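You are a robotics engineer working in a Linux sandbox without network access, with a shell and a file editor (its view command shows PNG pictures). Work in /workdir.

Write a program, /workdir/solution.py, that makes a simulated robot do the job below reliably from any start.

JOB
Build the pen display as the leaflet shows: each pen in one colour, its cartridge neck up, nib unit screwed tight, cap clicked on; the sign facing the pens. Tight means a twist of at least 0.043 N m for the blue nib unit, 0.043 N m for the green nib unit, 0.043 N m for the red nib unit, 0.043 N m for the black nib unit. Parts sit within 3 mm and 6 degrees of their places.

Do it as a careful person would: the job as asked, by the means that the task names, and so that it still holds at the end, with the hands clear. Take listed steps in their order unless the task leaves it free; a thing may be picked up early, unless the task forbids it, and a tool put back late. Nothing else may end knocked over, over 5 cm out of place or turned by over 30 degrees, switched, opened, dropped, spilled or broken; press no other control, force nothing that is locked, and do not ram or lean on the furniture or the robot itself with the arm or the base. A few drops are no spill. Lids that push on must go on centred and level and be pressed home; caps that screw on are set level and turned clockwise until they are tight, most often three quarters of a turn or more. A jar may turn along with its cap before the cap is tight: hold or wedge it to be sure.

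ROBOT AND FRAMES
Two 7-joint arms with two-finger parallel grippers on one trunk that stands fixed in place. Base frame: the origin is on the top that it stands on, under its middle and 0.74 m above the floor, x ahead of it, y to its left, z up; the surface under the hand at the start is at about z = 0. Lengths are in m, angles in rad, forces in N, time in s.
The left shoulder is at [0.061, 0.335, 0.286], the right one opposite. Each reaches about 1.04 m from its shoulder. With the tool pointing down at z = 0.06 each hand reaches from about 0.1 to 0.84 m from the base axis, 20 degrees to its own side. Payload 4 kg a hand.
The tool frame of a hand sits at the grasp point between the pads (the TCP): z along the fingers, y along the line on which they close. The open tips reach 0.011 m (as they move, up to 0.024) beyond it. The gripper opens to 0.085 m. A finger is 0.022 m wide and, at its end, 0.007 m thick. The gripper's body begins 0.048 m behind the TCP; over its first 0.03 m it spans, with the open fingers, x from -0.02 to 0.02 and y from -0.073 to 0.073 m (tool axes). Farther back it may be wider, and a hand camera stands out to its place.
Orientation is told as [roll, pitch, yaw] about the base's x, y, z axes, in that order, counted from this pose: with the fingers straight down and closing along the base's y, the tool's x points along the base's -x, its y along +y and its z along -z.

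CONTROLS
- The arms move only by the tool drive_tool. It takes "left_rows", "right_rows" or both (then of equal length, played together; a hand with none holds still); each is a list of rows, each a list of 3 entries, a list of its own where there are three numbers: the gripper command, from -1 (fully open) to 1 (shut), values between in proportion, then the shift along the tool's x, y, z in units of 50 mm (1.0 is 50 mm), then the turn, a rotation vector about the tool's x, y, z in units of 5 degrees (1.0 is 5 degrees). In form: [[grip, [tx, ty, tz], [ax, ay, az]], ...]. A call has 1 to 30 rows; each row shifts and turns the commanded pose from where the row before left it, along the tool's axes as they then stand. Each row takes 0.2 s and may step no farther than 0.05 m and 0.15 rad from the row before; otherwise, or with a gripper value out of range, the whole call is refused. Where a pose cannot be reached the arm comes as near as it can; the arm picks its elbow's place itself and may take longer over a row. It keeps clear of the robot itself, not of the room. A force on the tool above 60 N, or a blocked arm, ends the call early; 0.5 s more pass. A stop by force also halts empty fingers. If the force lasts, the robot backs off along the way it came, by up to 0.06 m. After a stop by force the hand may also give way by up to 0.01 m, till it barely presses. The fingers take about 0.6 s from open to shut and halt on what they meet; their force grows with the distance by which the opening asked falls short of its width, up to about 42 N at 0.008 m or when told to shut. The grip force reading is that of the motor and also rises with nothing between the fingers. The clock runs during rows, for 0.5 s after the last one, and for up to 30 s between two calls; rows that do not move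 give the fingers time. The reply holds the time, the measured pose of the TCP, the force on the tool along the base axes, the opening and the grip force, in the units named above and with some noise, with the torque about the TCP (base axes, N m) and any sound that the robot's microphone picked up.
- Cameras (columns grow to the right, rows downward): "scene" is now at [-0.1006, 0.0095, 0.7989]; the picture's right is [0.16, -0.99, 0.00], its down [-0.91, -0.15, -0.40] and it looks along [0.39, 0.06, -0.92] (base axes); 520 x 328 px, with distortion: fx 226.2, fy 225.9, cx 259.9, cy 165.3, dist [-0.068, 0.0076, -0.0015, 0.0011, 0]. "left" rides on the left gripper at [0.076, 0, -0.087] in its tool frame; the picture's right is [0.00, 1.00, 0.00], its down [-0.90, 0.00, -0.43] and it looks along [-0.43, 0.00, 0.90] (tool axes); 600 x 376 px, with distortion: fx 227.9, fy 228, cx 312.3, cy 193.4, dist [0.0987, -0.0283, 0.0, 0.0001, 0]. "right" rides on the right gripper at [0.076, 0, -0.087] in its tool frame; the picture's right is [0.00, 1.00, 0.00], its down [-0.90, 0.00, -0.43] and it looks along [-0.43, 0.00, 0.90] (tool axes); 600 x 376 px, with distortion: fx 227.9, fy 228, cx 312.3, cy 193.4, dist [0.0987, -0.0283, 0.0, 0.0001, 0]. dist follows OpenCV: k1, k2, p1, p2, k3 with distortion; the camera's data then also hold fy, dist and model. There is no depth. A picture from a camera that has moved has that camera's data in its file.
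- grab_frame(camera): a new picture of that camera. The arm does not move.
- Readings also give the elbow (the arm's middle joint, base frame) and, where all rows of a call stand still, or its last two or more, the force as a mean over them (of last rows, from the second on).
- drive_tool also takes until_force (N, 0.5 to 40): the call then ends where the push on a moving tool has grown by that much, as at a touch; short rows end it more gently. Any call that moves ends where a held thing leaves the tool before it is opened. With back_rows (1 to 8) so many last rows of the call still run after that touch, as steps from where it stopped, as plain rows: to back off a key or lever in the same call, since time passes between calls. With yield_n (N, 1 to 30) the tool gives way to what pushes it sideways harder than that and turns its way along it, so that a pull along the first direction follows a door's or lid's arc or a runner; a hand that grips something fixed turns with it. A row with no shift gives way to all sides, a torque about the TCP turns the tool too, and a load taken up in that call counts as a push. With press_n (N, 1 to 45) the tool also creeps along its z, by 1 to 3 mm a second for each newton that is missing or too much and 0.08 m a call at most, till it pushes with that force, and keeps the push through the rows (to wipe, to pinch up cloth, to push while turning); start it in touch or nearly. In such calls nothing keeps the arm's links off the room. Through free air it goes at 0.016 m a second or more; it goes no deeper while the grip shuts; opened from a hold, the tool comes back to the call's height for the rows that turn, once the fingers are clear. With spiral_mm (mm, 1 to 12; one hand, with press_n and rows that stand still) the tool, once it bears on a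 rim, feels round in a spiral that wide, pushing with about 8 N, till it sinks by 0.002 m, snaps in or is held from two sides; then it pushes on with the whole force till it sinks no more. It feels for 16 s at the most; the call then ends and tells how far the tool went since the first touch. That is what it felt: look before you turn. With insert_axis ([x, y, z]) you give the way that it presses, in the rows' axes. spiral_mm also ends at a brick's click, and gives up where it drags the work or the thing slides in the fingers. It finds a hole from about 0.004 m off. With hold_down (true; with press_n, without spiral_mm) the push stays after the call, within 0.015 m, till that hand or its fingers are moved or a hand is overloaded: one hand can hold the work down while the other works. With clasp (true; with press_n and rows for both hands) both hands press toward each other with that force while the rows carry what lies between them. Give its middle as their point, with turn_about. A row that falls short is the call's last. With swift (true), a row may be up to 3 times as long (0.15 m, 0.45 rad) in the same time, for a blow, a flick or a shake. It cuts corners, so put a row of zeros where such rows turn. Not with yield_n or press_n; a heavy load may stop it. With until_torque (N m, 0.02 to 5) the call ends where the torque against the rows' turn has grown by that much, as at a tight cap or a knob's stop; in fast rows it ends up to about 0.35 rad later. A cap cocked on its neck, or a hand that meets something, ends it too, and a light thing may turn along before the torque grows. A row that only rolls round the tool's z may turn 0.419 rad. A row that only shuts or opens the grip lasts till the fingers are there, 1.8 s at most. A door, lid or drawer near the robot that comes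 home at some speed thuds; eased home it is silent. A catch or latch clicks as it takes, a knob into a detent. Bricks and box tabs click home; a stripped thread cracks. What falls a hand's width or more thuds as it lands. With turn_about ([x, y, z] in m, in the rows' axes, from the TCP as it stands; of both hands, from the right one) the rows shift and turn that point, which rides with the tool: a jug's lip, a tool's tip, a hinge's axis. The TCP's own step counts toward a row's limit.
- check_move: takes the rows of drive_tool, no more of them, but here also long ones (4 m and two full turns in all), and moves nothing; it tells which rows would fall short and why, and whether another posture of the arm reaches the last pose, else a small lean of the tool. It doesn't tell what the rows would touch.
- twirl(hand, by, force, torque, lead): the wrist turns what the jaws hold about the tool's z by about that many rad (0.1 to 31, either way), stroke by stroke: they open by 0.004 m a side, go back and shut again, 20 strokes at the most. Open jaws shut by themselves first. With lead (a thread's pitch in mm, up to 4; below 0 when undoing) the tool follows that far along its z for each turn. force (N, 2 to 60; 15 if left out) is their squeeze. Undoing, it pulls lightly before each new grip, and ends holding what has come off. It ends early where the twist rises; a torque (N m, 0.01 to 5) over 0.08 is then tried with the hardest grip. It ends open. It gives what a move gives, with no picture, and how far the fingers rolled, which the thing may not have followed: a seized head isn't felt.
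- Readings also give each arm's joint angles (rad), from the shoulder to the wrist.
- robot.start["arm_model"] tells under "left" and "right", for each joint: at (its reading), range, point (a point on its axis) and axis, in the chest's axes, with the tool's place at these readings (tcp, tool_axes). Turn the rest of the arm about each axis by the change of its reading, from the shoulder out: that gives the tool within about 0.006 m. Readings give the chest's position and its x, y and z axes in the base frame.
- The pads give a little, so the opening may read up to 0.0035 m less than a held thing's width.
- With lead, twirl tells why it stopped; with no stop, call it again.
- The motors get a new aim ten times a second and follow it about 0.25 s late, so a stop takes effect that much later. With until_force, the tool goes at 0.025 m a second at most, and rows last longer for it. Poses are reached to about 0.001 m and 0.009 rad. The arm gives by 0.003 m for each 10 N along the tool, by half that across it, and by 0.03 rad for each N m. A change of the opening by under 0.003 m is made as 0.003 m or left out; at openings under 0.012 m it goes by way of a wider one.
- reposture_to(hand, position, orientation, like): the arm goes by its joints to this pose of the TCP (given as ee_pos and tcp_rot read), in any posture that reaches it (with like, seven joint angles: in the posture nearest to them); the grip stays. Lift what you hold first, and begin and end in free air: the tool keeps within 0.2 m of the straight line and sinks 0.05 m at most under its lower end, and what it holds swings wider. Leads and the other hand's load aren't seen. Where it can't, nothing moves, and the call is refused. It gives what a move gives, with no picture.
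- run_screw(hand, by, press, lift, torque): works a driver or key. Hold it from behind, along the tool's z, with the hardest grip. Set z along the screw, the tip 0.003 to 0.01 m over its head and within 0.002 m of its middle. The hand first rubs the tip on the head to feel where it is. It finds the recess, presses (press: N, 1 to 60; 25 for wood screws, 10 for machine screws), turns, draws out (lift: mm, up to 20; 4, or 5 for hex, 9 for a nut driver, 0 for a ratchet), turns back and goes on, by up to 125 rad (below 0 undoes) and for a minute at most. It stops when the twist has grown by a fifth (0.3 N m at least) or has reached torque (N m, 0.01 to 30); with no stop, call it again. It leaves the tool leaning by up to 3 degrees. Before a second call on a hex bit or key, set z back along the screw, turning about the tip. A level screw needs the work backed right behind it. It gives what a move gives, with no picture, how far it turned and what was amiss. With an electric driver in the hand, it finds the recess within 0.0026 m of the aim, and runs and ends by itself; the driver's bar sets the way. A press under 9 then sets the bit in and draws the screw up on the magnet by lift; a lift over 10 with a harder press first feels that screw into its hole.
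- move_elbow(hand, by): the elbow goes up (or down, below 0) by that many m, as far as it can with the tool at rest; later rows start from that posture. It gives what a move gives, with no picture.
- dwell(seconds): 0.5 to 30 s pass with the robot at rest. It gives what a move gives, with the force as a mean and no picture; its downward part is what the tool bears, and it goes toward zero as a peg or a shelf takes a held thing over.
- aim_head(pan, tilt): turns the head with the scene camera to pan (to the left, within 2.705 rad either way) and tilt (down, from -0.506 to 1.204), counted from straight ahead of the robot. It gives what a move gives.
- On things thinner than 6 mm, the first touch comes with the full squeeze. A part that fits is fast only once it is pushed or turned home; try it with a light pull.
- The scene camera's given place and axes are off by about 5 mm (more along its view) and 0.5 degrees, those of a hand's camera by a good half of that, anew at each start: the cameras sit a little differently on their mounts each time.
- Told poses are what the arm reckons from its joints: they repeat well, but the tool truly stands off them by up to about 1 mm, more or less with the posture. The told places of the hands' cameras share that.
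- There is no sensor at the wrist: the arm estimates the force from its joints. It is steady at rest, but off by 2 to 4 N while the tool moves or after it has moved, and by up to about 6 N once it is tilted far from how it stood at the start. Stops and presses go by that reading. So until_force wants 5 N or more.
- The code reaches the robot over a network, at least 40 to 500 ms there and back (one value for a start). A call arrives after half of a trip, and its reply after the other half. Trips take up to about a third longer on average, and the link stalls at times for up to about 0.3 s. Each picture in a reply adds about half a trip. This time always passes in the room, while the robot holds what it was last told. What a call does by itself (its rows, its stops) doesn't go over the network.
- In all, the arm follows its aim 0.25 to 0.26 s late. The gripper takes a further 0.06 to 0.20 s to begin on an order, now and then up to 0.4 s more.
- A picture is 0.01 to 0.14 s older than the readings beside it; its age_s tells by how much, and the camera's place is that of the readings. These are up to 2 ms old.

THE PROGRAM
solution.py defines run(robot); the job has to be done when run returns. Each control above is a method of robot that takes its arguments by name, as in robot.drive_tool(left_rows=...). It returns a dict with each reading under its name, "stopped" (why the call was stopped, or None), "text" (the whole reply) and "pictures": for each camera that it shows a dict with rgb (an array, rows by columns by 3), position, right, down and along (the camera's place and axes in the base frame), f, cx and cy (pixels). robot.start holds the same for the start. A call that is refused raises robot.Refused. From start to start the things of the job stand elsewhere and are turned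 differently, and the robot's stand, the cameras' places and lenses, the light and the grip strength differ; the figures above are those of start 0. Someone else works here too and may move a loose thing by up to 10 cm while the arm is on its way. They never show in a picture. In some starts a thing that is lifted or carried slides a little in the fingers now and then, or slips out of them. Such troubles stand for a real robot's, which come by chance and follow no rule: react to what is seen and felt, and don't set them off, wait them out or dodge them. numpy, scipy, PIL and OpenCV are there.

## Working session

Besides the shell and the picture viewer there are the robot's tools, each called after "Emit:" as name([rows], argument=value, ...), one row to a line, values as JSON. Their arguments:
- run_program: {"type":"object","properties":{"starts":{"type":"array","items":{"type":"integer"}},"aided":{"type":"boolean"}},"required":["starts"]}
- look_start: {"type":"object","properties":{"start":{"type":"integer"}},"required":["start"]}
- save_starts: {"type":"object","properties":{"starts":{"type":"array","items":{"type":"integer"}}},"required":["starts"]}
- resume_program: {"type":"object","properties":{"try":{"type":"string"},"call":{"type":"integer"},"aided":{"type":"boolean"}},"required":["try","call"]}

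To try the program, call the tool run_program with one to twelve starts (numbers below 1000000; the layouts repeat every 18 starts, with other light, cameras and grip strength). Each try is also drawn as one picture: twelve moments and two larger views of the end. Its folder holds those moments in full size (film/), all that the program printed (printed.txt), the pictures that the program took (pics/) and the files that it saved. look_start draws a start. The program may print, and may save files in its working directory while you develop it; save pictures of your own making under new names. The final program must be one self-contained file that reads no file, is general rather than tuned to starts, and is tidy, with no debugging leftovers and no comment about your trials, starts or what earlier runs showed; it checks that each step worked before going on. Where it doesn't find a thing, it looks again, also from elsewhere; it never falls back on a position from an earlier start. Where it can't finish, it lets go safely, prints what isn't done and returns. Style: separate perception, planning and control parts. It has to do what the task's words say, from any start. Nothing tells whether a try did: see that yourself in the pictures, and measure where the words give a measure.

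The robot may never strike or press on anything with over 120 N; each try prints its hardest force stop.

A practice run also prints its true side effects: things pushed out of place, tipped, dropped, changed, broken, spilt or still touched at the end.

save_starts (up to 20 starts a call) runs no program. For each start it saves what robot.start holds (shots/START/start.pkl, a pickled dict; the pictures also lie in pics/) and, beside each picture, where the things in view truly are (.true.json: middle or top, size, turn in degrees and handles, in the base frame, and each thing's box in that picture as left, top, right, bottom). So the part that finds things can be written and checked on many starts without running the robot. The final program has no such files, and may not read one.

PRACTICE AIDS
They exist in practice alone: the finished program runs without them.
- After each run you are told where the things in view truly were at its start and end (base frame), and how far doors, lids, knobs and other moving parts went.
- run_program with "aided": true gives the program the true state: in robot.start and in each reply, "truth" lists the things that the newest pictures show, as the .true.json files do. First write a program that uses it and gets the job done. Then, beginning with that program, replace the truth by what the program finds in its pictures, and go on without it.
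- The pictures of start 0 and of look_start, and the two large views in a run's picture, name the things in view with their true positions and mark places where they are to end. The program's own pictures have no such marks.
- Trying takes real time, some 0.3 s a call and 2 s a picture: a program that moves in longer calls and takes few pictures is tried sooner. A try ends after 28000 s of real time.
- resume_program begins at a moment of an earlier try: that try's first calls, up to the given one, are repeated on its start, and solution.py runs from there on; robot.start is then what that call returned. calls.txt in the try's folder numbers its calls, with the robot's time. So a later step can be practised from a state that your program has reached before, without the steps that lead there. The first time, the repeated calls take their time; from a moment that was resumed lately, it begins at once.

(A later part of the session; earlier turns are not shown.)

```bash
cd /workdir; cat runs/014_start0/log.txt | cut -c1-220 | head -150; wc -l dev/src/*
```

```text
 101    0.0 == blue barrel 1
 106  201.3 follow rack 1.00 [0.07 0.11 0.21]
 106  201.3 confirm blue barrel 0.19 False at [333.54 205.33  49.58] tilt 1 err [-1.46  0.33  0.58] tt 0
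 106  201.3 PRINT Setback: the blue barrel was not where it had been seen.
 106  201.3 == green barrel 1
 109  203.8 follow rack 1.00 [0.31 0.03 0.47]
 109  203.8 confirm green barrel 0.37 True at [333.49 305.86  49.39] tilt 1 err [-1.51  0.86  0.39] tt 0
 109  203.8 take green barrel left 0.04 3.93 0.00 31.00
 110  204.8    settle [-0.51 -0.06 -0.31] [0.08 0.43 0.33]
 111  205.5    settle [ 0.32 -0.33  0.38] [ 0.12 -0.14 -0.3 ]
 112  206.3    settle [-0.1   0.42 -0.02] [ 0.12 -0.14 -0.19]
 113  207.0    settle [0.35 0.1  0.38] [-0.4  -0.17  0.33]
 115  211.7 shut 16.70 17.00 [0.03 0.73 0.91]
 116  213.3 == green barrel 2
 120  220.0 inspect green barrel 0.78 d[1.16 0.   0.7 ] r[ 0.08  0.43 -0.02]
 123  224.2 inspect2 0.80 d[ 0.   -0.37  0.  ] r[ 0.18 -0.   -0.  ] d[ 0.38 -0.    0.02] r[ 0.08  0.19 -0.02]
 127  230.7 follow stand 0.99 [-2.05  1.12  0.01]
 127  230.7 hover left [-1.79  0.48 -0.15]
 127  230.7 own view 0.60 [-0.09  1.55] d[-1.75 -0.07  0.89] r[-0.08 -0.1   0.06]
 128  231.8    settle [-0.15  0.25  0.33] [ 0.2   0.08 -0.15]
 129  232.5    settle [ 0.15 -0.15 -0.37] [-0.14  0.1   0.26]
 130  233.3    settle [-0.15 -0.35  0.13] [-0.14  0.1   0.26]
 131  234.0    settle [-0.55  0.45 -0.37] [ 0.01 -0.41 -0.37]
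 132  237.0 lowered green barrel [ 0.15 -0.25 -0.67]
 134  239.7 == red barrel 1
 138  243.7 follow rack 1.00 [-0.72  0.21  0.3 ]
 138  243.7 confirm red barrel 0.52 True at [334.27 156.1   49.2 ] tilt 1 err [-0.73  1.1   0.2 ] tt 0
 138  243.7 take red barrel left 0.01 4.00 0.00 31.00
 139  244.7    settle [ 0.2   0.49 -0.53] [-0.08  0.49 -0.1 ]
 140  245.4    settle [-0.73 -0.21 -0.23] [ 0.06 -0.39  0.36]
 141  246.2    settle [ 1.25 -0.18  0.77] [-0.08  0.16 -0.1 ]
 142  246.9    settle [-0.66 -0.41  0.17] [-0.05  0.21 -0.1 ]
 144  251.6 shut 17.30 17.00 [ 0.05 -0.22  0.04]
 145  253.4 == red barrel 2
 149  260.7 inspect red barrel 0.77 d[-1.66 -0.09  0.  ] r[ 0.12 -1.28  0.02]
 152  264.9 inspect2 0.79 d[ 0.   -0.13  0.  ] r[-0.21 -0.   -0.  ] d[ 0.14 -0.07 -0.  ] r[ 0.12 -0.18  0.02]
 156  271.8 follow stand 0.99 [-0.03  0.48  0.17]
 156  271.8 hover left [-0.    0.52  0.17]
 156  271.8 own view 0.54 [-0.03  0.62] d[-0.96 -0.02  0.88] r[-0.27  0.25  0.04]
 157  272.9    settle [-0.25  0.3   0.26] [-0.19 -0.15  0.04]
 158  273.6    settle [-0.75  0.8  -0.24] [ 0.34  0.13 -0.34]
 159  274.4    settle [ 0.75 -0.8   0.36] [-0.03  0.09  0.17]
 160  275.1    settle [ 0.35 -0.   -0.54] [-0.03  0.09  0.05]
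 161  278.4 lowered red barrel [ 0.15 -0.3  -0.24]
 163  280.6 == black barrel 1
 167  285.2 follow rack 1.00 [ 0.53 -0.41  0.31]
 167  285.2 confirm black barrel 0.30 True at [334.36 256.16  49.49] tilt 1 err [-0.64  1.16  0.49] tt 0
 167  285.2 take black barrel left 0.01 4.00 0.00 31.00
 168  286.1    settle [-0.32 -0.1  -0.29] [ 0.41 -0.14  0.15]
 169  286.9    settle [-0.17 -0.46  0.5 ] [-0.29  0.25  0.09]
 170  287.6    settle [-0.    0.47 -0.2 ] [-0.11 -0.21  0.14]
 171  288.4    settle [ 0.78  0.18 -0.2 ] [ 0.29 -0.13 -0.42]
 173  292.9 shut 16.70 17.00 [-0.52  0.24  0.3 ]
 174  294.4 == black barrel 2
 178  301.7 inspect black barrel 0.82 d[-2.44 -0.09  0.84] r[ 0.04 -1.69  0.01]
 181  305.8 inspect2 0.78 d[ 0.   -0.29  0.  ] r[0.2  0.   0.01] d[ 0.28 -0.1   0.07] r[0.05 0.19 0.01]
 185  313.1 follow stand 1.00 [-0.05 -0.03 -0.02]
 185  313.1 hover left [-0.11 -0.08 -0.25]
 185  313.1 own view 0.63 [-0.26  0.76] d[-0.91 -0.21  0.5 ] r[-0.16  0.05  0.04]
 186  314.2    settle [ 0.43 -0.6  -0.13] [-0.33  0.11 -0.01]
 187  315.0    settle [-0.97  0.4  -0.33] [ 0.41 -0.23 -0.07]
 188  315.7    settle [0.93 0.5  0.27] [-0.26  0.21 -0.07]
 189  316.5    settle [-0.27 -0.6   0.17] [-0.17  0.15 -0.07]
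 190  318.0 lowered black barrel [ 0.13 -0.6  20.57]
 191  336.4 spiral [ 0.23 -1.1   0.07] time_s: 336.4
left_ee_pos: [0.2179, -0.041, 0.0891]
left_tcp_rot: [-0.005, 0.04, -2.131]
left_wrist_force: [0.3, 1.1, 7.0]
left_mean force: [-0.17, 0.43, 6.55]
left_ft_torque: [-0.05, 0.12, 0.02]
left_finger_gap: 0.0167
left_gripper_force: 42.0
left_joint angles: [0.981, 0.569, -0.293, 1.927, 0.283,
 193  339.3 == blue barrel 2
 206  362.1   ! left move_elbow  ['left hand out of reach, approached as far as the arm can: row 1']
 208  363.1 follow rack 1.00 [-0.4   0.02  0.37]
 208  363.1 found blue barrel 0.55 at [333.79 205.61  49.5 ] tilt 0 err [-1.21  0.61  0.5 ] tt 0
 208  363.1 == blue barrel 3
 213  374.8 follow rack 1.00 [0.13 0.15 0.42]
 213  374.8 confirm blue barrel 0.41 True at [333.7  204.84  49.23] tilt 0 err [-1.3  -0.16  0.23] tt 0
 213  374.8 take blue barrel left 0.01 4.00 0.00 31.00
 214  375.7    settle [-1.    0.02  0.04] [0.15 0.17 0.28]
 215  376.4    settle [0.99 0.05 0.74] [ 0.14  0.04 -0.35]
 216  377.2    settle [ 0.14 -0.03 -0.56] [-0.4   0.02  0.22]
 217  377.9    settle [0.07 0.08 0.04] [ 0.24 -0.48 -0.35]
 219  382.6 shut 17.30 17.00 [ 0.11 -0.15 -0.34]
 220  384.2 == blue barrel 4
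 224  391.3 inspect blue barrel 0.83 d[0.64 0.58 0.83] r[-0.06 -0.22  0.02]
 227  395.5 inspect2 0.83 d[0.   0.32 0.  ] r[-0.31 -0.   -0.  ] d[-0.33  0.51 -0.06] r[-0.02 -0.36  0.  ]
 231  402.5 follow stand 1.00 [ 0.04 -0.51 -0.3 ]
 231  402.5 hover left [ 0.08 -0.37 -0.4 ]
 231  402.5 own view 0.74 [0.05 0.48] d[-1.03  0.04  1.36] r[-0.38  0.97 -0.04]
 232  403.6    settle [-0.93  0.16  1.32] [-0.09  0.33  0.04]
 233  404.4    settle [-0.23 -0.24 -0.68] [-0.06 -0.16  0.04]
 234  405.3    settle [-0.03  0.86 -0.18] [ 0.09 -0.13  0.15]
 235  406.0    settle [-0.03 -0.34 -0.08] [ 0.06  0.24 -0.24]
 236  409.2 lowered blue barrel [ 0.37 -0.84 -0.18]
 238  411.5 == check 3
 247  422.2 follow stand 1.00 [ 0.12  0.36 -0.08]
 247  422.2 seated blue barrel 0.71 [-0.11  0.75  0.67] 0.11
 247  422.2 seated green barrel 0.67 [-0.26  0.18  0.56] 0.31
 247  422.2 seated red barrel 0.62 [-0.62 -0.38  0.56] 0.39
 247  422.2 seated black barrel 0.58 [ 1.19 -0.71 -2.17] 0.43
 247  422.2 == black barrel 3
 250  425.3 follow stand 0.94 [ 0.12  0.41 -0.06]
 250  425.3 hover left [0.14 0.55 0.04]
 252  427.5    settle [ 0.03 -0.73 -0.54] [0.07 0.22 0.12]
 253  428.2    settle [0.03 0.07 0.66] [ 0.    0.12 -0.4 ]
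 254  429.0    settle [ 0.03 -0.13 -0.74] [ 0.15 -0.38  0.12]
 255  429.7    settle [-0.47  0.77  0.26] [0.1  0.06 0.06]
 257  433.8 press 15  [ 1.23 -2.43 -0.61]
 258  435.1 == check 3
 267  445.8 follow stand 1.00 [-0.2  -0.25  0.1 ]
 267  445.8 seated blue barrel 0.71 [-0.33 -0.24  1.24] 0.61
 267  445.8 seated green barrel 0.65 [0.73 0.71 1.76] 0.67
 267  445.8 seated red barrel 0.62 [-0.62 -0.41  1.26] 0.44
 267  445.8 seated black barrel 0.64 [ 0.52  0.21 -0.04] 0.32
 267  445.8 == green cartridge 1
 271  450.9 follow rack 1.00 [-0.36  0.2   0.19]
 271  450.9 confirm green cartridge 0.33 True at [280.9  156.03  42.57] tilt 1 err [-2.1   1.03 -0.43] tt 0
 271  450.9 take green cartridge left 0.00 4.00 0.00 20.80
 272  451.9    settle [-0.06  0.11 -0.5 ] [0.26 0.16 0.07]
 273  452.6    settle [ 0.04 -0.04  0.5 ] [-0.23  0.11  0.07]
 274  453.4    settle [ 0.36  0.02 -0.4 ] [-0.23  0.11  0.07]
 275  454.1    settle [-0.56 -0.2   0.09] [ 0.31 -0.33  0.07]
 277  459.0 shut 7.30 6.80 [ 0.18  0.08 -0.79]
 278  460.6 == green cartridge 2
 282  468.0 inspect green cartridge 0.80 d[-0.09 -0.11  0.51] r[ 0.03  0.   -0.  ]
 285  472.2 inspect2 0.67 d[0.   0.48 0.  ] r[-0.71  0.    0.  ] d[-0.61 -0.12  0.02] r[ 0.03 -0.72 -0.  ]
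 289  479.1 follow stand 0.99 [-0.01 -0.19 -0.14]
 289  479.1 barrel 0.70 [-0.37 -0.1  -0.01]
 289  479.1 hover left [-0.08 -0.36 -0.24]
 289  479.1 own view 0.42 [0.66 3.55] d[ 1.27  0.53 -9.77] r[-0.03  0.52  0.01]
 293  486.7 inspect green cartridge 0.80 d[ 0.41 -0.2   0.2 ] r[ 0.04  0.47 -0.01]
 296  491.0 inspect2 0.68 d[ 0.   -0.16  0.  ] r[ 0.01  0.   -0.  ] d[ 0.17 -0.19  0.03] r[ 0.04  0.02 -0.01]
 300  497.8 follow stand 1.00 [ 0.04  0.03 -0.  ]
 300  497.8 barrel 0.58 [-0.43 -0.64  0.03]
 300  497.8 hover left [-0.33 -0.69  0.14]
 300  497.8 own view 0.43 [0.27 0.57] d[-0.56  0.22  0.11] r[-0.32  0.96 -0.  ]
 301  499.0    settle [-1.04  0.27  0.78] [-0.13  0.28 -0.02]
 302  499.8    settle [ 0.26 -0.13 -0.42] [ 0.04 -0.18 -0.02]
 303  500.5    settle [-0.74 -0.23 -0.42] [ 0.04 -0.18 -0.02]
 304  501.3    settle [0.56 0.17 0.38] [-0.09  0.33 -0.08]
 305  507.6 lowered green cartridge [ 0.86 -0.53 -0.52]
 307  509.9 == black cartridge 1
 311  514.2 follow rack 1.00 [-0.32 -0.14  0.17]
 311  514.2 confirm black cartridge 0.67 True at [281.29 205.56  42.45] tilt 0 err [-1.71  0.56 -0.55] tt 0
 311  514.2 take black cartridge left 0.38 4.00 0.00 20.80
 312  515.1    settle [ 0.25  0.42 -0.  ] [0.01 0.22 0.26]
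 313  515.9    settle [-0.25 -0.3   0.8 ] [0.01 0.22 0.26]
    98 dev/src/00_head.py
   241 dev/src/10_shapes.py
   146 dev/src/20_views.py
   149 dev/src/22_edges.py
   204 dev/src/24_parts.py
   200 dev/src/28_scene.py
    96 dev/src/40_kinematics.py
   110 dev/src/42_routes.py
   238 dev/src/44_grasps.py
   130 dev/src/50_control.py
   123 dev/src/52_eyes.py
   243 dev/src/54_skills.py
   119 dev/src/60_job.py
  2097 total
```

```bash
cd /workdir; cat dev/src/00_head* dev/src/10_shapes* dev/src/20_views*
```

```text
"""Builds the pen display that the leaflet shows, with a two-armed robot.

The file has five parts: geometry, models of the things, perception, planning and control. The job at
the end ties them together. Poses are 4 x 4 matrices in the base frame, lengths are in metres.
"""
import functools
import itertools
from dataclasses import dataclass, field

import cv2
import numpy as np
from scipy import ndimage
from scipy.spatial.transform import Rotation

MM = 0.001
DEG = np.pi / 180
X, Y, Z = np.eye(3)


# ======================================================================================================
# Geometry
# ======================================================================================================

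def unit(vectors):
    vectors = np.asarray(vectors, float)
    return vectors / np.maximum(np.linalg.norm(vectors, axis=-1, keepdims=True), 1e-12)


def angle_between(a, b):
    return float(np.arccos(np.clip(unit(a) @ unit(b), -1, 1)))


def skew(v):
    return np.array([[0, -v[2], v[1]], [v[2], 0, -v[0]], [-v[1], v[0], 0]])


def shift(vector):
    pose = np.eye(4)
    pose[:3, 3] = vector
    return pose


def turn(rotation_vector):
    pose = np.eye(4)
    angle = np.linalg.norm(rotation_vector)
    if angle > 1e-12:
        k = skew(np.asarray(rotation_vector) / angle)
        pose[:3, :3] += np.sin(angle) * k + (1 - np.cos(angle)) * k @ k
    return pose


def rotation_of(pose):
    return Rotation.from_matrix(pose[:3, :3]).as_rotvec()


def inverse(pose):
    result = np.eye(4)
    result[:3, :3] = pose[:3, :3].T
    result[:3, 3] = -pose[:3, 3] @ pose[:3, :3]
    return result


def transform(pose, points):
    return np.asarray(points) @ pose[:3, :3].T + pose[:3, 3]


def origin(pose):
    return pose[:3, 3]


def axis(pose):
    return pose[:3, 2]


def yaw_of(pose):
    return float(np.arctan2(pose[1, 0], pose[0, 0]))


def heading(angle):
    return np.array([np.cos(angle), np.sin(angle), 0.0])


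def pose_along(position, z_axis, x_hint):
    """The pose at a position with the given z axis and its x axis as near to the hint as can be."""
    pose = shift(position)
    pose[:3, 2] = unit(z_axis)
    pose[:3, 1] = unit(np.cross(z_axis, x_hint))
    pose[:3, 0] = np.cross(pose[:3, 1], pose[:3, 2])
    return pose


def swing(a, b):
    """The rotation vector of the shortest turn from one direction to another."""
    return unit(np.cross(a, b)) * angle_between(a, b)


def distance(a, b):
    return float(np.linalg.norm(origin(a) - origin(b)))


# ======================================================================================================
# Models of the things and of the gripper
# ======================================================================================================

class Piece:
    """A convex solid between two polygons with the same number of corners."""

    def __init__(self, bottom, top, material):
        self.bottom, self.top, self.material = np.array(bottom, float), np.array(top, float), material
        self.corners = np.vstack([self.bottom, self.top])
        base, ahead = self.bottom, np.roll(self.bottom, -1, axis=0)
        lid = np.cross(base[1] - base[0], base[2] - base[0])
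        normals = unit(np.vstack([np.cross(ahead - base, self.top - base), lid, lid]))
        anchors = np.vstack([base, base[0], self.top[0]])
        normals *= np.sign(np.sum((anchors - self.corners.mean(0)) * normals, axis=1))[:, None]
        self.normals, self.offsets = normals, np.sum(normals * anchors, axis=1)

    def moved(self, pose):
        return Piece(transform(pose, self.bottom), transform(pose, self.top), self.material)

    def edges(self):
        """Each edge as its two ends and the normals of its two faces."""
        count = len(self.bottom)
        for i in range(count):
            j = (i + 1) % count
            yield self.bottom[j], self.top[j], self.normals[i], self.normals[j]
            yield self.bottom[i], self.bottom[j], self.normals[i], self.normals[count]
            yield self.top[i], self.top[j], self.normals[i], self.normals[count + 1]

    def faces(self):
        """Each face as quadrilaterals, with its normal."""
        count = len(self.bottom)
        for i in range(count):
            j = (i + 1) % count
            yield (self.bottom[i], self.bottom[j], self.top[j], self.top[i]), self.normals[i]
        for ring, normal in ((self.bottom, self.normals[count]), (self.top, self.normals[count + 1])):
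            for i in range(count // 2 - 1):
                yield (ring[i], ring[i + 1], ring[-i - 2], ring[-i - 1]), normal


def polygon(radius, z, sides=24):
    """A regular polygon with a flat toward +x; the radius is that of its flats."""
    angles = (np.arange(sides) + 0.5) * 2 * np.pi / sides
    radius = radius / np.cos(np.pi / sides) if sides < 12 else radius
    return np.c_[radius * np.cos(angles), radius * np.sin(angles), np.full(sides, z)]


def rectangle(x0, x1, y0, y1, z):
    return np.array([[x0, y0, z], [x1, y0, z], [x1, y1, z], [x0, y1, z]], float)


def lathe(z0, z1, r0, r1, material, sides=24):
    """A cylinder or cone around z, given in millimetres."""
    return Piece(polygon(r0, z0, sides) * MM, polygon(r1, z1, sides) * MM, material)


def box(xs, ys, zs, material):
    """A box, given by its ranges in millimetres."""
    return Piece(rectangle(*xs, *ys, zs[0]) * MM, rectangle(*xs, *ys, zs[1]) * MM, material)


def extruded(half_width, outline, material='black'):
    """A prism along x, given by its outline in millimetres."""
    return Piece(*(np.array([(x, y, z) for y, z in outline]) * MM for x in (-half_width, half_width)), material)


def midpoints(length, spacing):
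    count = max(1, round(length / spacing))
    return (np.arange(count) + 0.5) / count


class Shape:
    """A union of convex pieces. Marks are outlines by which it is found, its top face lying to their left."""

    def __init__(self, pieces, marks=(), spacing=2 * MM):
        self.pieces, self.marks, self.spacing = pieces, marks, spacing
        self.materials = np.array([piece.material for piece in pieces] + [''])
        self.normals = np.vstack([piece.normals for piece in pieces])
        self.offsets = np.concatenate([piece.offsets for piece in pieces])
        self.firsts = np.cumsum([0] + [len(piece.offsets) for piece in pieces[:-1]])
        corners = np.vstack([piece.corners for piece in pieces])
        self.low, self.high = corners.min(0), corners.max(0)
        self.centre = (self.low + self.high) / 2
        self.radius = np.linalg.norm(corners - self.centre, axis=1).max()

    def clearance(self, points):
        """A lower bound on each point's distance from the shape, negative inside."""
        heights = points @ self.normals.T - self.offsets
        return np.maximum.reduceat(heights, self.firsts, axis=1).min(1)

    def cast(self, eye, points, margin=0.0):
        """What the rays from the eye through the points meet first: its material, and the share of the way to it."""
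        rate = (points - eye) @ self.normals.T
        crossing = (self.offsets + margin - self.normals @ eye) / np.where(rate == 0, 1e-12, rate)
        enter = np.maximum.reduceat(np.where(rate < 0, crossing, 0), self.firsts, axis=1)
        leave = np.minimum.reduceat(np.where(rate >= 0, crossing, np.inf), self.firsts, axis=1)
        enter = np.c_[np.where(enter < leave, enter, np.inf), np.full(len(points), 1e6)]
        return self.materials[enter.argmin(1)], enter.min(1)

    def edges(self):
        """Points along the marks, or else along all edges: each with its direction and its faces' normals."""
        if self.marks:
            lines = [(a, b, Z, -Z) for mark in self.marks for a, b in zip(mark, np.roll(mark, -1, axis=0))]
        else:
            lines = [edge for piece in self.pieces for edge in piece.edges()]
        samples = [(a + share * (b - a), unit(b - a), first, second) for a, b, first, second in lines
                   for share in midpoints(np.linalg.norm(b - a), self.spacing)]
        return np.array(samples).transpose(1, 0, 2)

    def outline(self, eye, pixel):
        """The edges seen from the eye: points, directions across them, and the materials behind and ahead."""
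        points, along, first, second = self.edges
        rays = points - eye
        across = unit(np.cross(rays, along))
        if self.marks:
            return points, across, np.full(len(points), self.materials[0]), np.full(len(points), '')
        facing = np.array([np.sum(normal * rays, axis=1) < 0 for normal in (first, second)])
        sharp = np.sum(first * second, axis=1) < 0.7
        keep = (facing[0] != facing[1]) | (facing[0] & sharp)
        points, across = points[keep], across[keep]
        seen = self.cast(eye, points, -0.3 * MM)[1] > 1 - 0.5 * MM / np.linalg.norm(points - eye, axis=1)
        behind, ahead = (self.cast(eye, points + side * pixel * across)[0] for side in (-1, 1))
        flip = behind == ''
        across[flip] *= -1
        behind, ahead = np.where(flip, ahead, behind), np.where(flip, behind, ahead)
        keep = seen & (behind != ahead)
        return points[keep], across[keep], behind[keep], ahead[keep]

    @functools.cache
    def hull(self, step):
        """Points along all edges and across all faces, for collision checks."""
        points = []
        for piece in self.pieces:
            for (a, b, c, d), _ in piece.faces():
                u = np.linspace(0, 1, 2 + int(np.linalg.norm(b - a) / step))[:, None, None]
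                v = np.linspace(0, 1, 2 + int(np.linalg.norm(d - a) / step))[None, :, None]
                points.append(((a + u * (b - a)) * (1 - v) + (d + u * (c - d)) * v).reshape(-1, 3))
        points = np.vstack(points)
        points = points[np.unique(np.round(points / (step / 3)), axis=0, return_index=True)[1]]
        return points[self.clearance(points) > -0.5 * MM]


OPEN_GAP = 0.0853
CAMERA_IN_TOOL = pose_along([0.076, 0, -0.087], [-0.43, 0, 0.903], Y)


def fingertip(gap):
    """How far the fingertips reach beyond the TCP at an opening."""
    return 0.011 + np.sqrt(0.0575 ** 2 - (gap / 2 - 0.0057) ** 2) - 0.044


@functools.cache
def gripper(gap_mm):
    """The palm, the fingers and their links at an opening, in the tool's frame."""
    pad, tip = gap_mm / 2, fingertip(gap_mm * MM) / MM
    knuckle = (63 + 0.11 * gap_mm, -63 - 0.26 * gap_mm)
    links = ((11, [(pad, tip), (pad + 7.5, tip), (pad + 7.5, tip - 38), (pad, tip - 38)]),
             (12, [(pad + 3, tip - 6), (pad + 12.5, tip - 6), (pad + 31, tip - 47), (pad + 3, tip - 50)]),
             (19, [(pad + 1, tip - 39), (pad + 14, tip - 39), (21, -84), (7, -84)]),
             (15, [(pad + 19, tip - 51), (pad + 31, tip - 47), knuckle, (30, -90)]))
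    pieces = [extruded(width, [(side * y, z) for y, z in outline]) for width, outline in links for side in (1, -1)]
    return Shape(pieces + [extruded(14, [(-20, -50), (20, -50), (42, -82), (42, -105), (-42, -105), (-42, -82)])])


WRIST = Shape([lathe(-310, -100, 40, 40, 'white', 12), box((35, 102), (-15, 15), (-130, -84), 'black'),
               box((-56, -28), (-20, 20), (-125, -85), 'black'), box((35, 82), (-47, 47), (-165, -135), 'white')])
LIMB = Shape([lathe(0, 420, 50, 50, 'white', 12)])

PENS = ('blue', 'green', 'red', 'black')
INKS = ('purple', 'orange')
STAND_TOP, STAND_FLOOR = 30 * MM, 8 * MM
PEN_HOLES = {colour: np.array([x, -30, 0]) * MM for colour, x in zip(PENS, (-72, -24, 24, 72))}
INK_WELLS = {colour: np.array([x, 27, 0]) * MM for colour, x in zip(INKS, (-85, 85))}
SIGN_SLOT = np.array([0, 35, 0]) * MM

STAND = Shape([box((-120, 120), (-60, 60), (0, 30), 'white')], spacing=3 * MM, marks=[
    rectangle(-120, 120, -60, 60, 30) * MM, rectangle(-46, 46, -2.1, 2.1, 30)[::-1] * MM + SIGN_SLOT,
    *(polygon(9, 30, 6)[::-1] * MM + hole for hole in PEN_HOLES.values()),
    *(polygon(18, 30)[::-1] * MM + well for well in INK_WELLS.values())])

BOARD_TOP, RACK_TOP, RACK_FLOOR = 12 * MM, 24 * MM, 6 * MM
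ROWS = [[np.array([x, y, 0]) * MM for x in (-75, -25, 25, 75)] for y in (0, -52)]
RACK_SLOT = np.array([0, 58, 0]) * MM
RACK = Shape([box((-105, 105), (-80, 80), (0, 24), 'wood')], [rectangle(-105, 105, -80, 80, 24) * MM], 4 * MM)
BOARD = Shape([box((-105, 105), (-80, 80), (0, 12), 'wood')]
              + [lathe(12, 24, 5.2, 5.2, 'wood', 12).moved(shift(place)) for row in ROWS for place in row],
              [rectangle(-105, 105, -80, 80, 12) * MM], 4 * MM)
TRAY = Shape([Piece(rectangle(-146, 146, -111, 111, 0) * MM, rectangle(-152, 152, -117, 117, 44) * MM, 'grey'),
              Piece(rectangle(-135, 135, -100, 100, 44) * MM, rectangle(-80, 80, -45, 45, 115) * MM, 'grey')],
             [rectangle(-152, 152, -117, 117, 44) * MM, rectangle(-145, 145, -110, 110, 44)[::-1] * MM], 5 * MM)
LEANING = shift([0, -0.0965, 0.003]) @ turn(X * 54 * DEG)
LEAFLET = Shape([extruded(210, [(-97, 0), (97, 0), (95, 266), (-97, 3)], 'white')], spacing=5 * MM, marks=[
    transform(LEANING, rectangle(-210, 210, 0, 325, 0) * MM),
    transform(LEANING, rectangle(31, 177, 12, 77, 0)[::-1] * MM)])
MAST = Shape([Piece(polygon(60, 0, 12) * MM, polygon(40, 800, 12) * MM - 0.1 * X, 'black')])


@dataclass(frozen=True)
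class Kind:
    """A kind of part. Its origin is the middle of its lower end; lengths in the profile are millimetres."""
    name: str
    colours: tuple
    profile: tuple      # sections from below: (from, to, lower radius, upper radius, material or None for its colour)
    seat: float         # the height of its lower end in the finished display
    entry: float        # the height at which its lower end meets what takes it
    top_grip: float     # how far above its lower end the fingertips are when it is held from above
    flats: int = 0      # how many flat sides it has, one of them toward +x; none if it is round

    @property
    def length(self):
        return self.profile[-1][1] * MM

    def radius(self, height):
        heights = np.ravel([(low, high - 1e-6) for low, high, *_ in self.profile]) * MM
        return np.interp(height, heights, np.ravel([section[2:4] for section in self.profile]) * MM)

    def width(self, low, high):
        """Its greatest thickness between two heights."""
        return 2 * self.radius(np.linspace(low, high, 20)).max()

    @functools.cache
    def shape(self, colour):
        if self is SIGN:
            return Shape([box((-1.5, 1.3), (-45, 45), (0, 110), 'white'), box((1.3, 1.5), (-45, 45), (0, 110), colour)])
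        return Shape([lathe(*size, material or colour, 24 if material or not self.flats else self.flats)
                      for *size, material in self.profile])


BARREL = Kind('barrel', PENS, ((0, 78, 8.5, 8.5, None), (78, 86, 6, 6, 'gold')), STAND_FLOOR, STAND_TOP, 56 * MM, 6)
CARTRIDGE = Kind('cartridge', PENS, ((0, 65, 3.4, 3.4, None), (65, 73, 3.2, 3.2, 'white')), 34.5 * MM, 94 * MM, 58 * MM)
NIB = Kind('nib unit', PENS, ((0, 3, 8.6, 8.6, 'gold'), (3, 14, 8.5, 8.5, None), (14, 24, 6.2, 6.2, None),
                              (24, 32, 6.2, 5.2, None), (32, 51, 3.6, 1, 'gold')), 86.5 * MM, 107.5 * MM, 18 * MM)
CAP = Kind('cap', PENS, ((0, 3, 8.7, 8.7, None), (3, 7, 9, 9, 'gold'), (7, 44, 8.8, 8.7, None),
                         (44, 47, 8.7, 6.5, None)), 100 * MM, 138 * MM, 25 * MM)
BOTTLE = Kind('ink bottle', INKS, ((0, 13.5, 17, 17, None), (13.5, 30, 17.2, 17.2, 'white'), (30, 34, 17, 17, None),
                                   (34, 42, 17, 12, None), (42, 58.5, 13, 13, None)), STAND_FLOOR, STAND_TOP, 43 * MM)
SIGN = Kind('sign', ('teal',), ((0, 110, 1.5, 1.5, None),), STAND_FLOOR, STAND_TOP, 85 * MM, 2)
LEAFLET_STEPS = (BARREL, CARTRIDGE, NIB, CAP, BOTTLE, SIGN)


# ======================================================================================================
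# Perception
# ======================================================================================================

@dataclass(eq=False)
class Thing:
    """A thing in the room. Its place is its pose on what carries it, if anything does; None while it isn't known."""
    name: str
    shape: Shape
    place: np.ndarray = None
    carrier: object = None
    kind: Kind = None
    colour: str = None
    last_seen: np.ndarray = None

    @property
    def pose(self):
        return self.place if self.carrier is None else self.carrier.pose @ self.place

    def put(self, pose, carrier=None):
        if pose is not None or self.place is not None:
            self.last_seen = transform(self.pose if pose is None else pose, self.shape.centre)
        self.place, self.carrier = pose if carrier is None else inverse(carrier.pose) @ pose, carrier

    @property
    def centre(self):
        return transform(self.pose, self.shape.centre)

    def clearance(self, points):
        return self.shape.clearance(transform(inverse(self.pose), points))

    def hides(self, eye, points, margin):
        rays, toward = unit(points - eye), self.centre - eye
        near = np.linalg.norm(np.cross(rays, toward), axis=1) < self.shape.radius + margin
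        if near.any():
            local = inverse(self.pose)
            near[near] = self.shape.cast(transform(local, eye), transform(local, points[near]), margin)[1] < 1
        return near


COLOURS = {'blue': (57, 80, 142), 'green': (54, 116, 64), 'red': (161, 50, 53), 'purple': (107, 60, 145),
           'orange': (187, 101, 30), 'gold': (170, 125, 45), 'teal': (40, 105, 115), 'wood': (213, 168, 121),
           'black': (55, 52, 50), 'white': (210, 205, 195), 'grey': (150, 150, 150)}


def balanced(image):
    """The image with its colour cast taken out and its grey surfaces, mostly the table, brought to one level."""
    pixels = image[::4, ::4].reshape(-1, 3)
    top = pixels.max(1)
    grey = pixels[(pixels.min(1) > 0.67 * top) & (top > 0.6 * np.median(top)) & (top < 250)]
    if len(grey) < 100:
        return image
    return image * np.float32(140 / np.median(grey.mean(1)) / np.median(grey / grey.mean(1, keepdims=True), axis=0))


def shade(image, material):
    levels = np.log(image + 8) - np.log(np.float32(COLOURS[material]) + 8)
    brightness = levels @ np.float32([1 / 3] * 3)
    tint = levels - brightness[..., None]
    return brightness * {'black': -0.6, 'white': 0.3}.get(material, 0) - np.sqrt((tint * tint) @ np.float32([1] * 3))


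def likeness(image, material):
    """For each pixel, how much more it looks like a material than the table and the wood do."""
    return shade(image, material) - shade(np.float32([COLOURS['grey'], COLOURS['wood']]), material).max()


def softened(difference):
    return difference / (np.abs(difference) + 0.1)


class Mount:
    """How a hand camera truly sits, against where the robot says it does."""

    def __init__(self):
        self.correction = np.eye(4)
        self.calibrated = False


class View:
    """A hand camera's picture, with the tools' poses and openings at that time; the first tool carries it."""

    def __init__(self, picture, mount, tools):
        self.told = pose_along(picture['position'], picture['along'], picture['right'])
        self.mount, self.tools = mount, tools
        self.focal = np.array([picture['f'], picture.get('fy', picture['f'])])
        self.middle = np.array([picture['cx'], picture['cy']])
        self.distortion = np.array(picture.get('dist', np.zeros(5)), float)
        self.image = balanced(cv2.GaussianBlur(picture['rgb'].astype(np.float32), (0, 0), 0.6))
        self.masks, self.maps = {}, {}

    @property
    def pose(self):
        return self.told @ self.mount.correction

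    @property
    def eye(self):
        return origin(self.pose)

    def project(self, points):
        local = transform(inverse(self.pose), points)
        flat = np.clip(local[..., :2] / np.maximum(local[..., 2:], 1e-4), -1.6, 1.6)
        x, y = flat[..., 0], flat[..., 1]
        k1, k2, p1, p2, k3 = self.distortion
        square = np.minimum(x * x + y * y, 2.6)
        gain = 1 + square * (k1 + square * (k2 + square * k3)) + 2 * p1 * y + 2 * p2 * x
        return (flat * gain[..., None] + square[..., None] * [p2, p1]) * self.focal + self.middle

    @property
    def open_mask(self):
        """The pixels that no gripper covers."""
        calibrated = self.mount.calibrated
        if calibrated not in self.masks:
            covered = np.zeros(self.image.shape[:2], np.uint8)
            for index, (tool, gap) in enumerate(self.tools):
                for piece in gripper(round(gap / MM)).pieces + (WRIST.pieces if index else []):
                    points = transform(tool, (piece.corners[:, None] + piece.corners[None]).reshape(-1, 3) / 2)
                    points = points[(points - self.eye) @ axis(self.pose) > 0.02]
                    if len(points) > 2:
                        cv2.fillConvexPoly(covered, cv2.convexHull(np.round(self.project(points)).astype(np.int32)), 1)
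            covered[[0, -1]] = covered[:, [0, -1]] = 1
            reach = 5 if calibrated else 25
            self.masks[calibrated] = 1 - cv2.dilate(covered, np.ones((reach, reach), np.uint8)).astype(np.float32)
        return self.masks[calibrated]

    def sees(self, points, others=(), margin=1.5 * MM):
        seen = sample(self.open_mask, self.project(points)) > 0.99
        for thing in others:
            seen[seen] = ~thing.hides(self.eye, points[seen], margin)
        return seen

    def likeness(self, material):
        if material not in self.maps:
            self.maps[material] = likeness(self.image, material)
        return self.maps[material]


def sample(image, pixels):
    """An image's values at any array of pixel positions; zero outside it."""
    flat = pixels.reshape(-1, 2).astype(np.float32)
    padded = np.zeros((len(flat) // 1024 + 1, 1024, 2), np.float32)
    padded.reshape(-1, 2)[:len(flat)] = flat
    values = cv2.remap(image, padded, None, cv2.INTER_LINEAR)
    return values.reshape(-1, *image.shape[2:])[:len(flat)].reshape(pixels.shape[:-1] + image.shape[2:])
```

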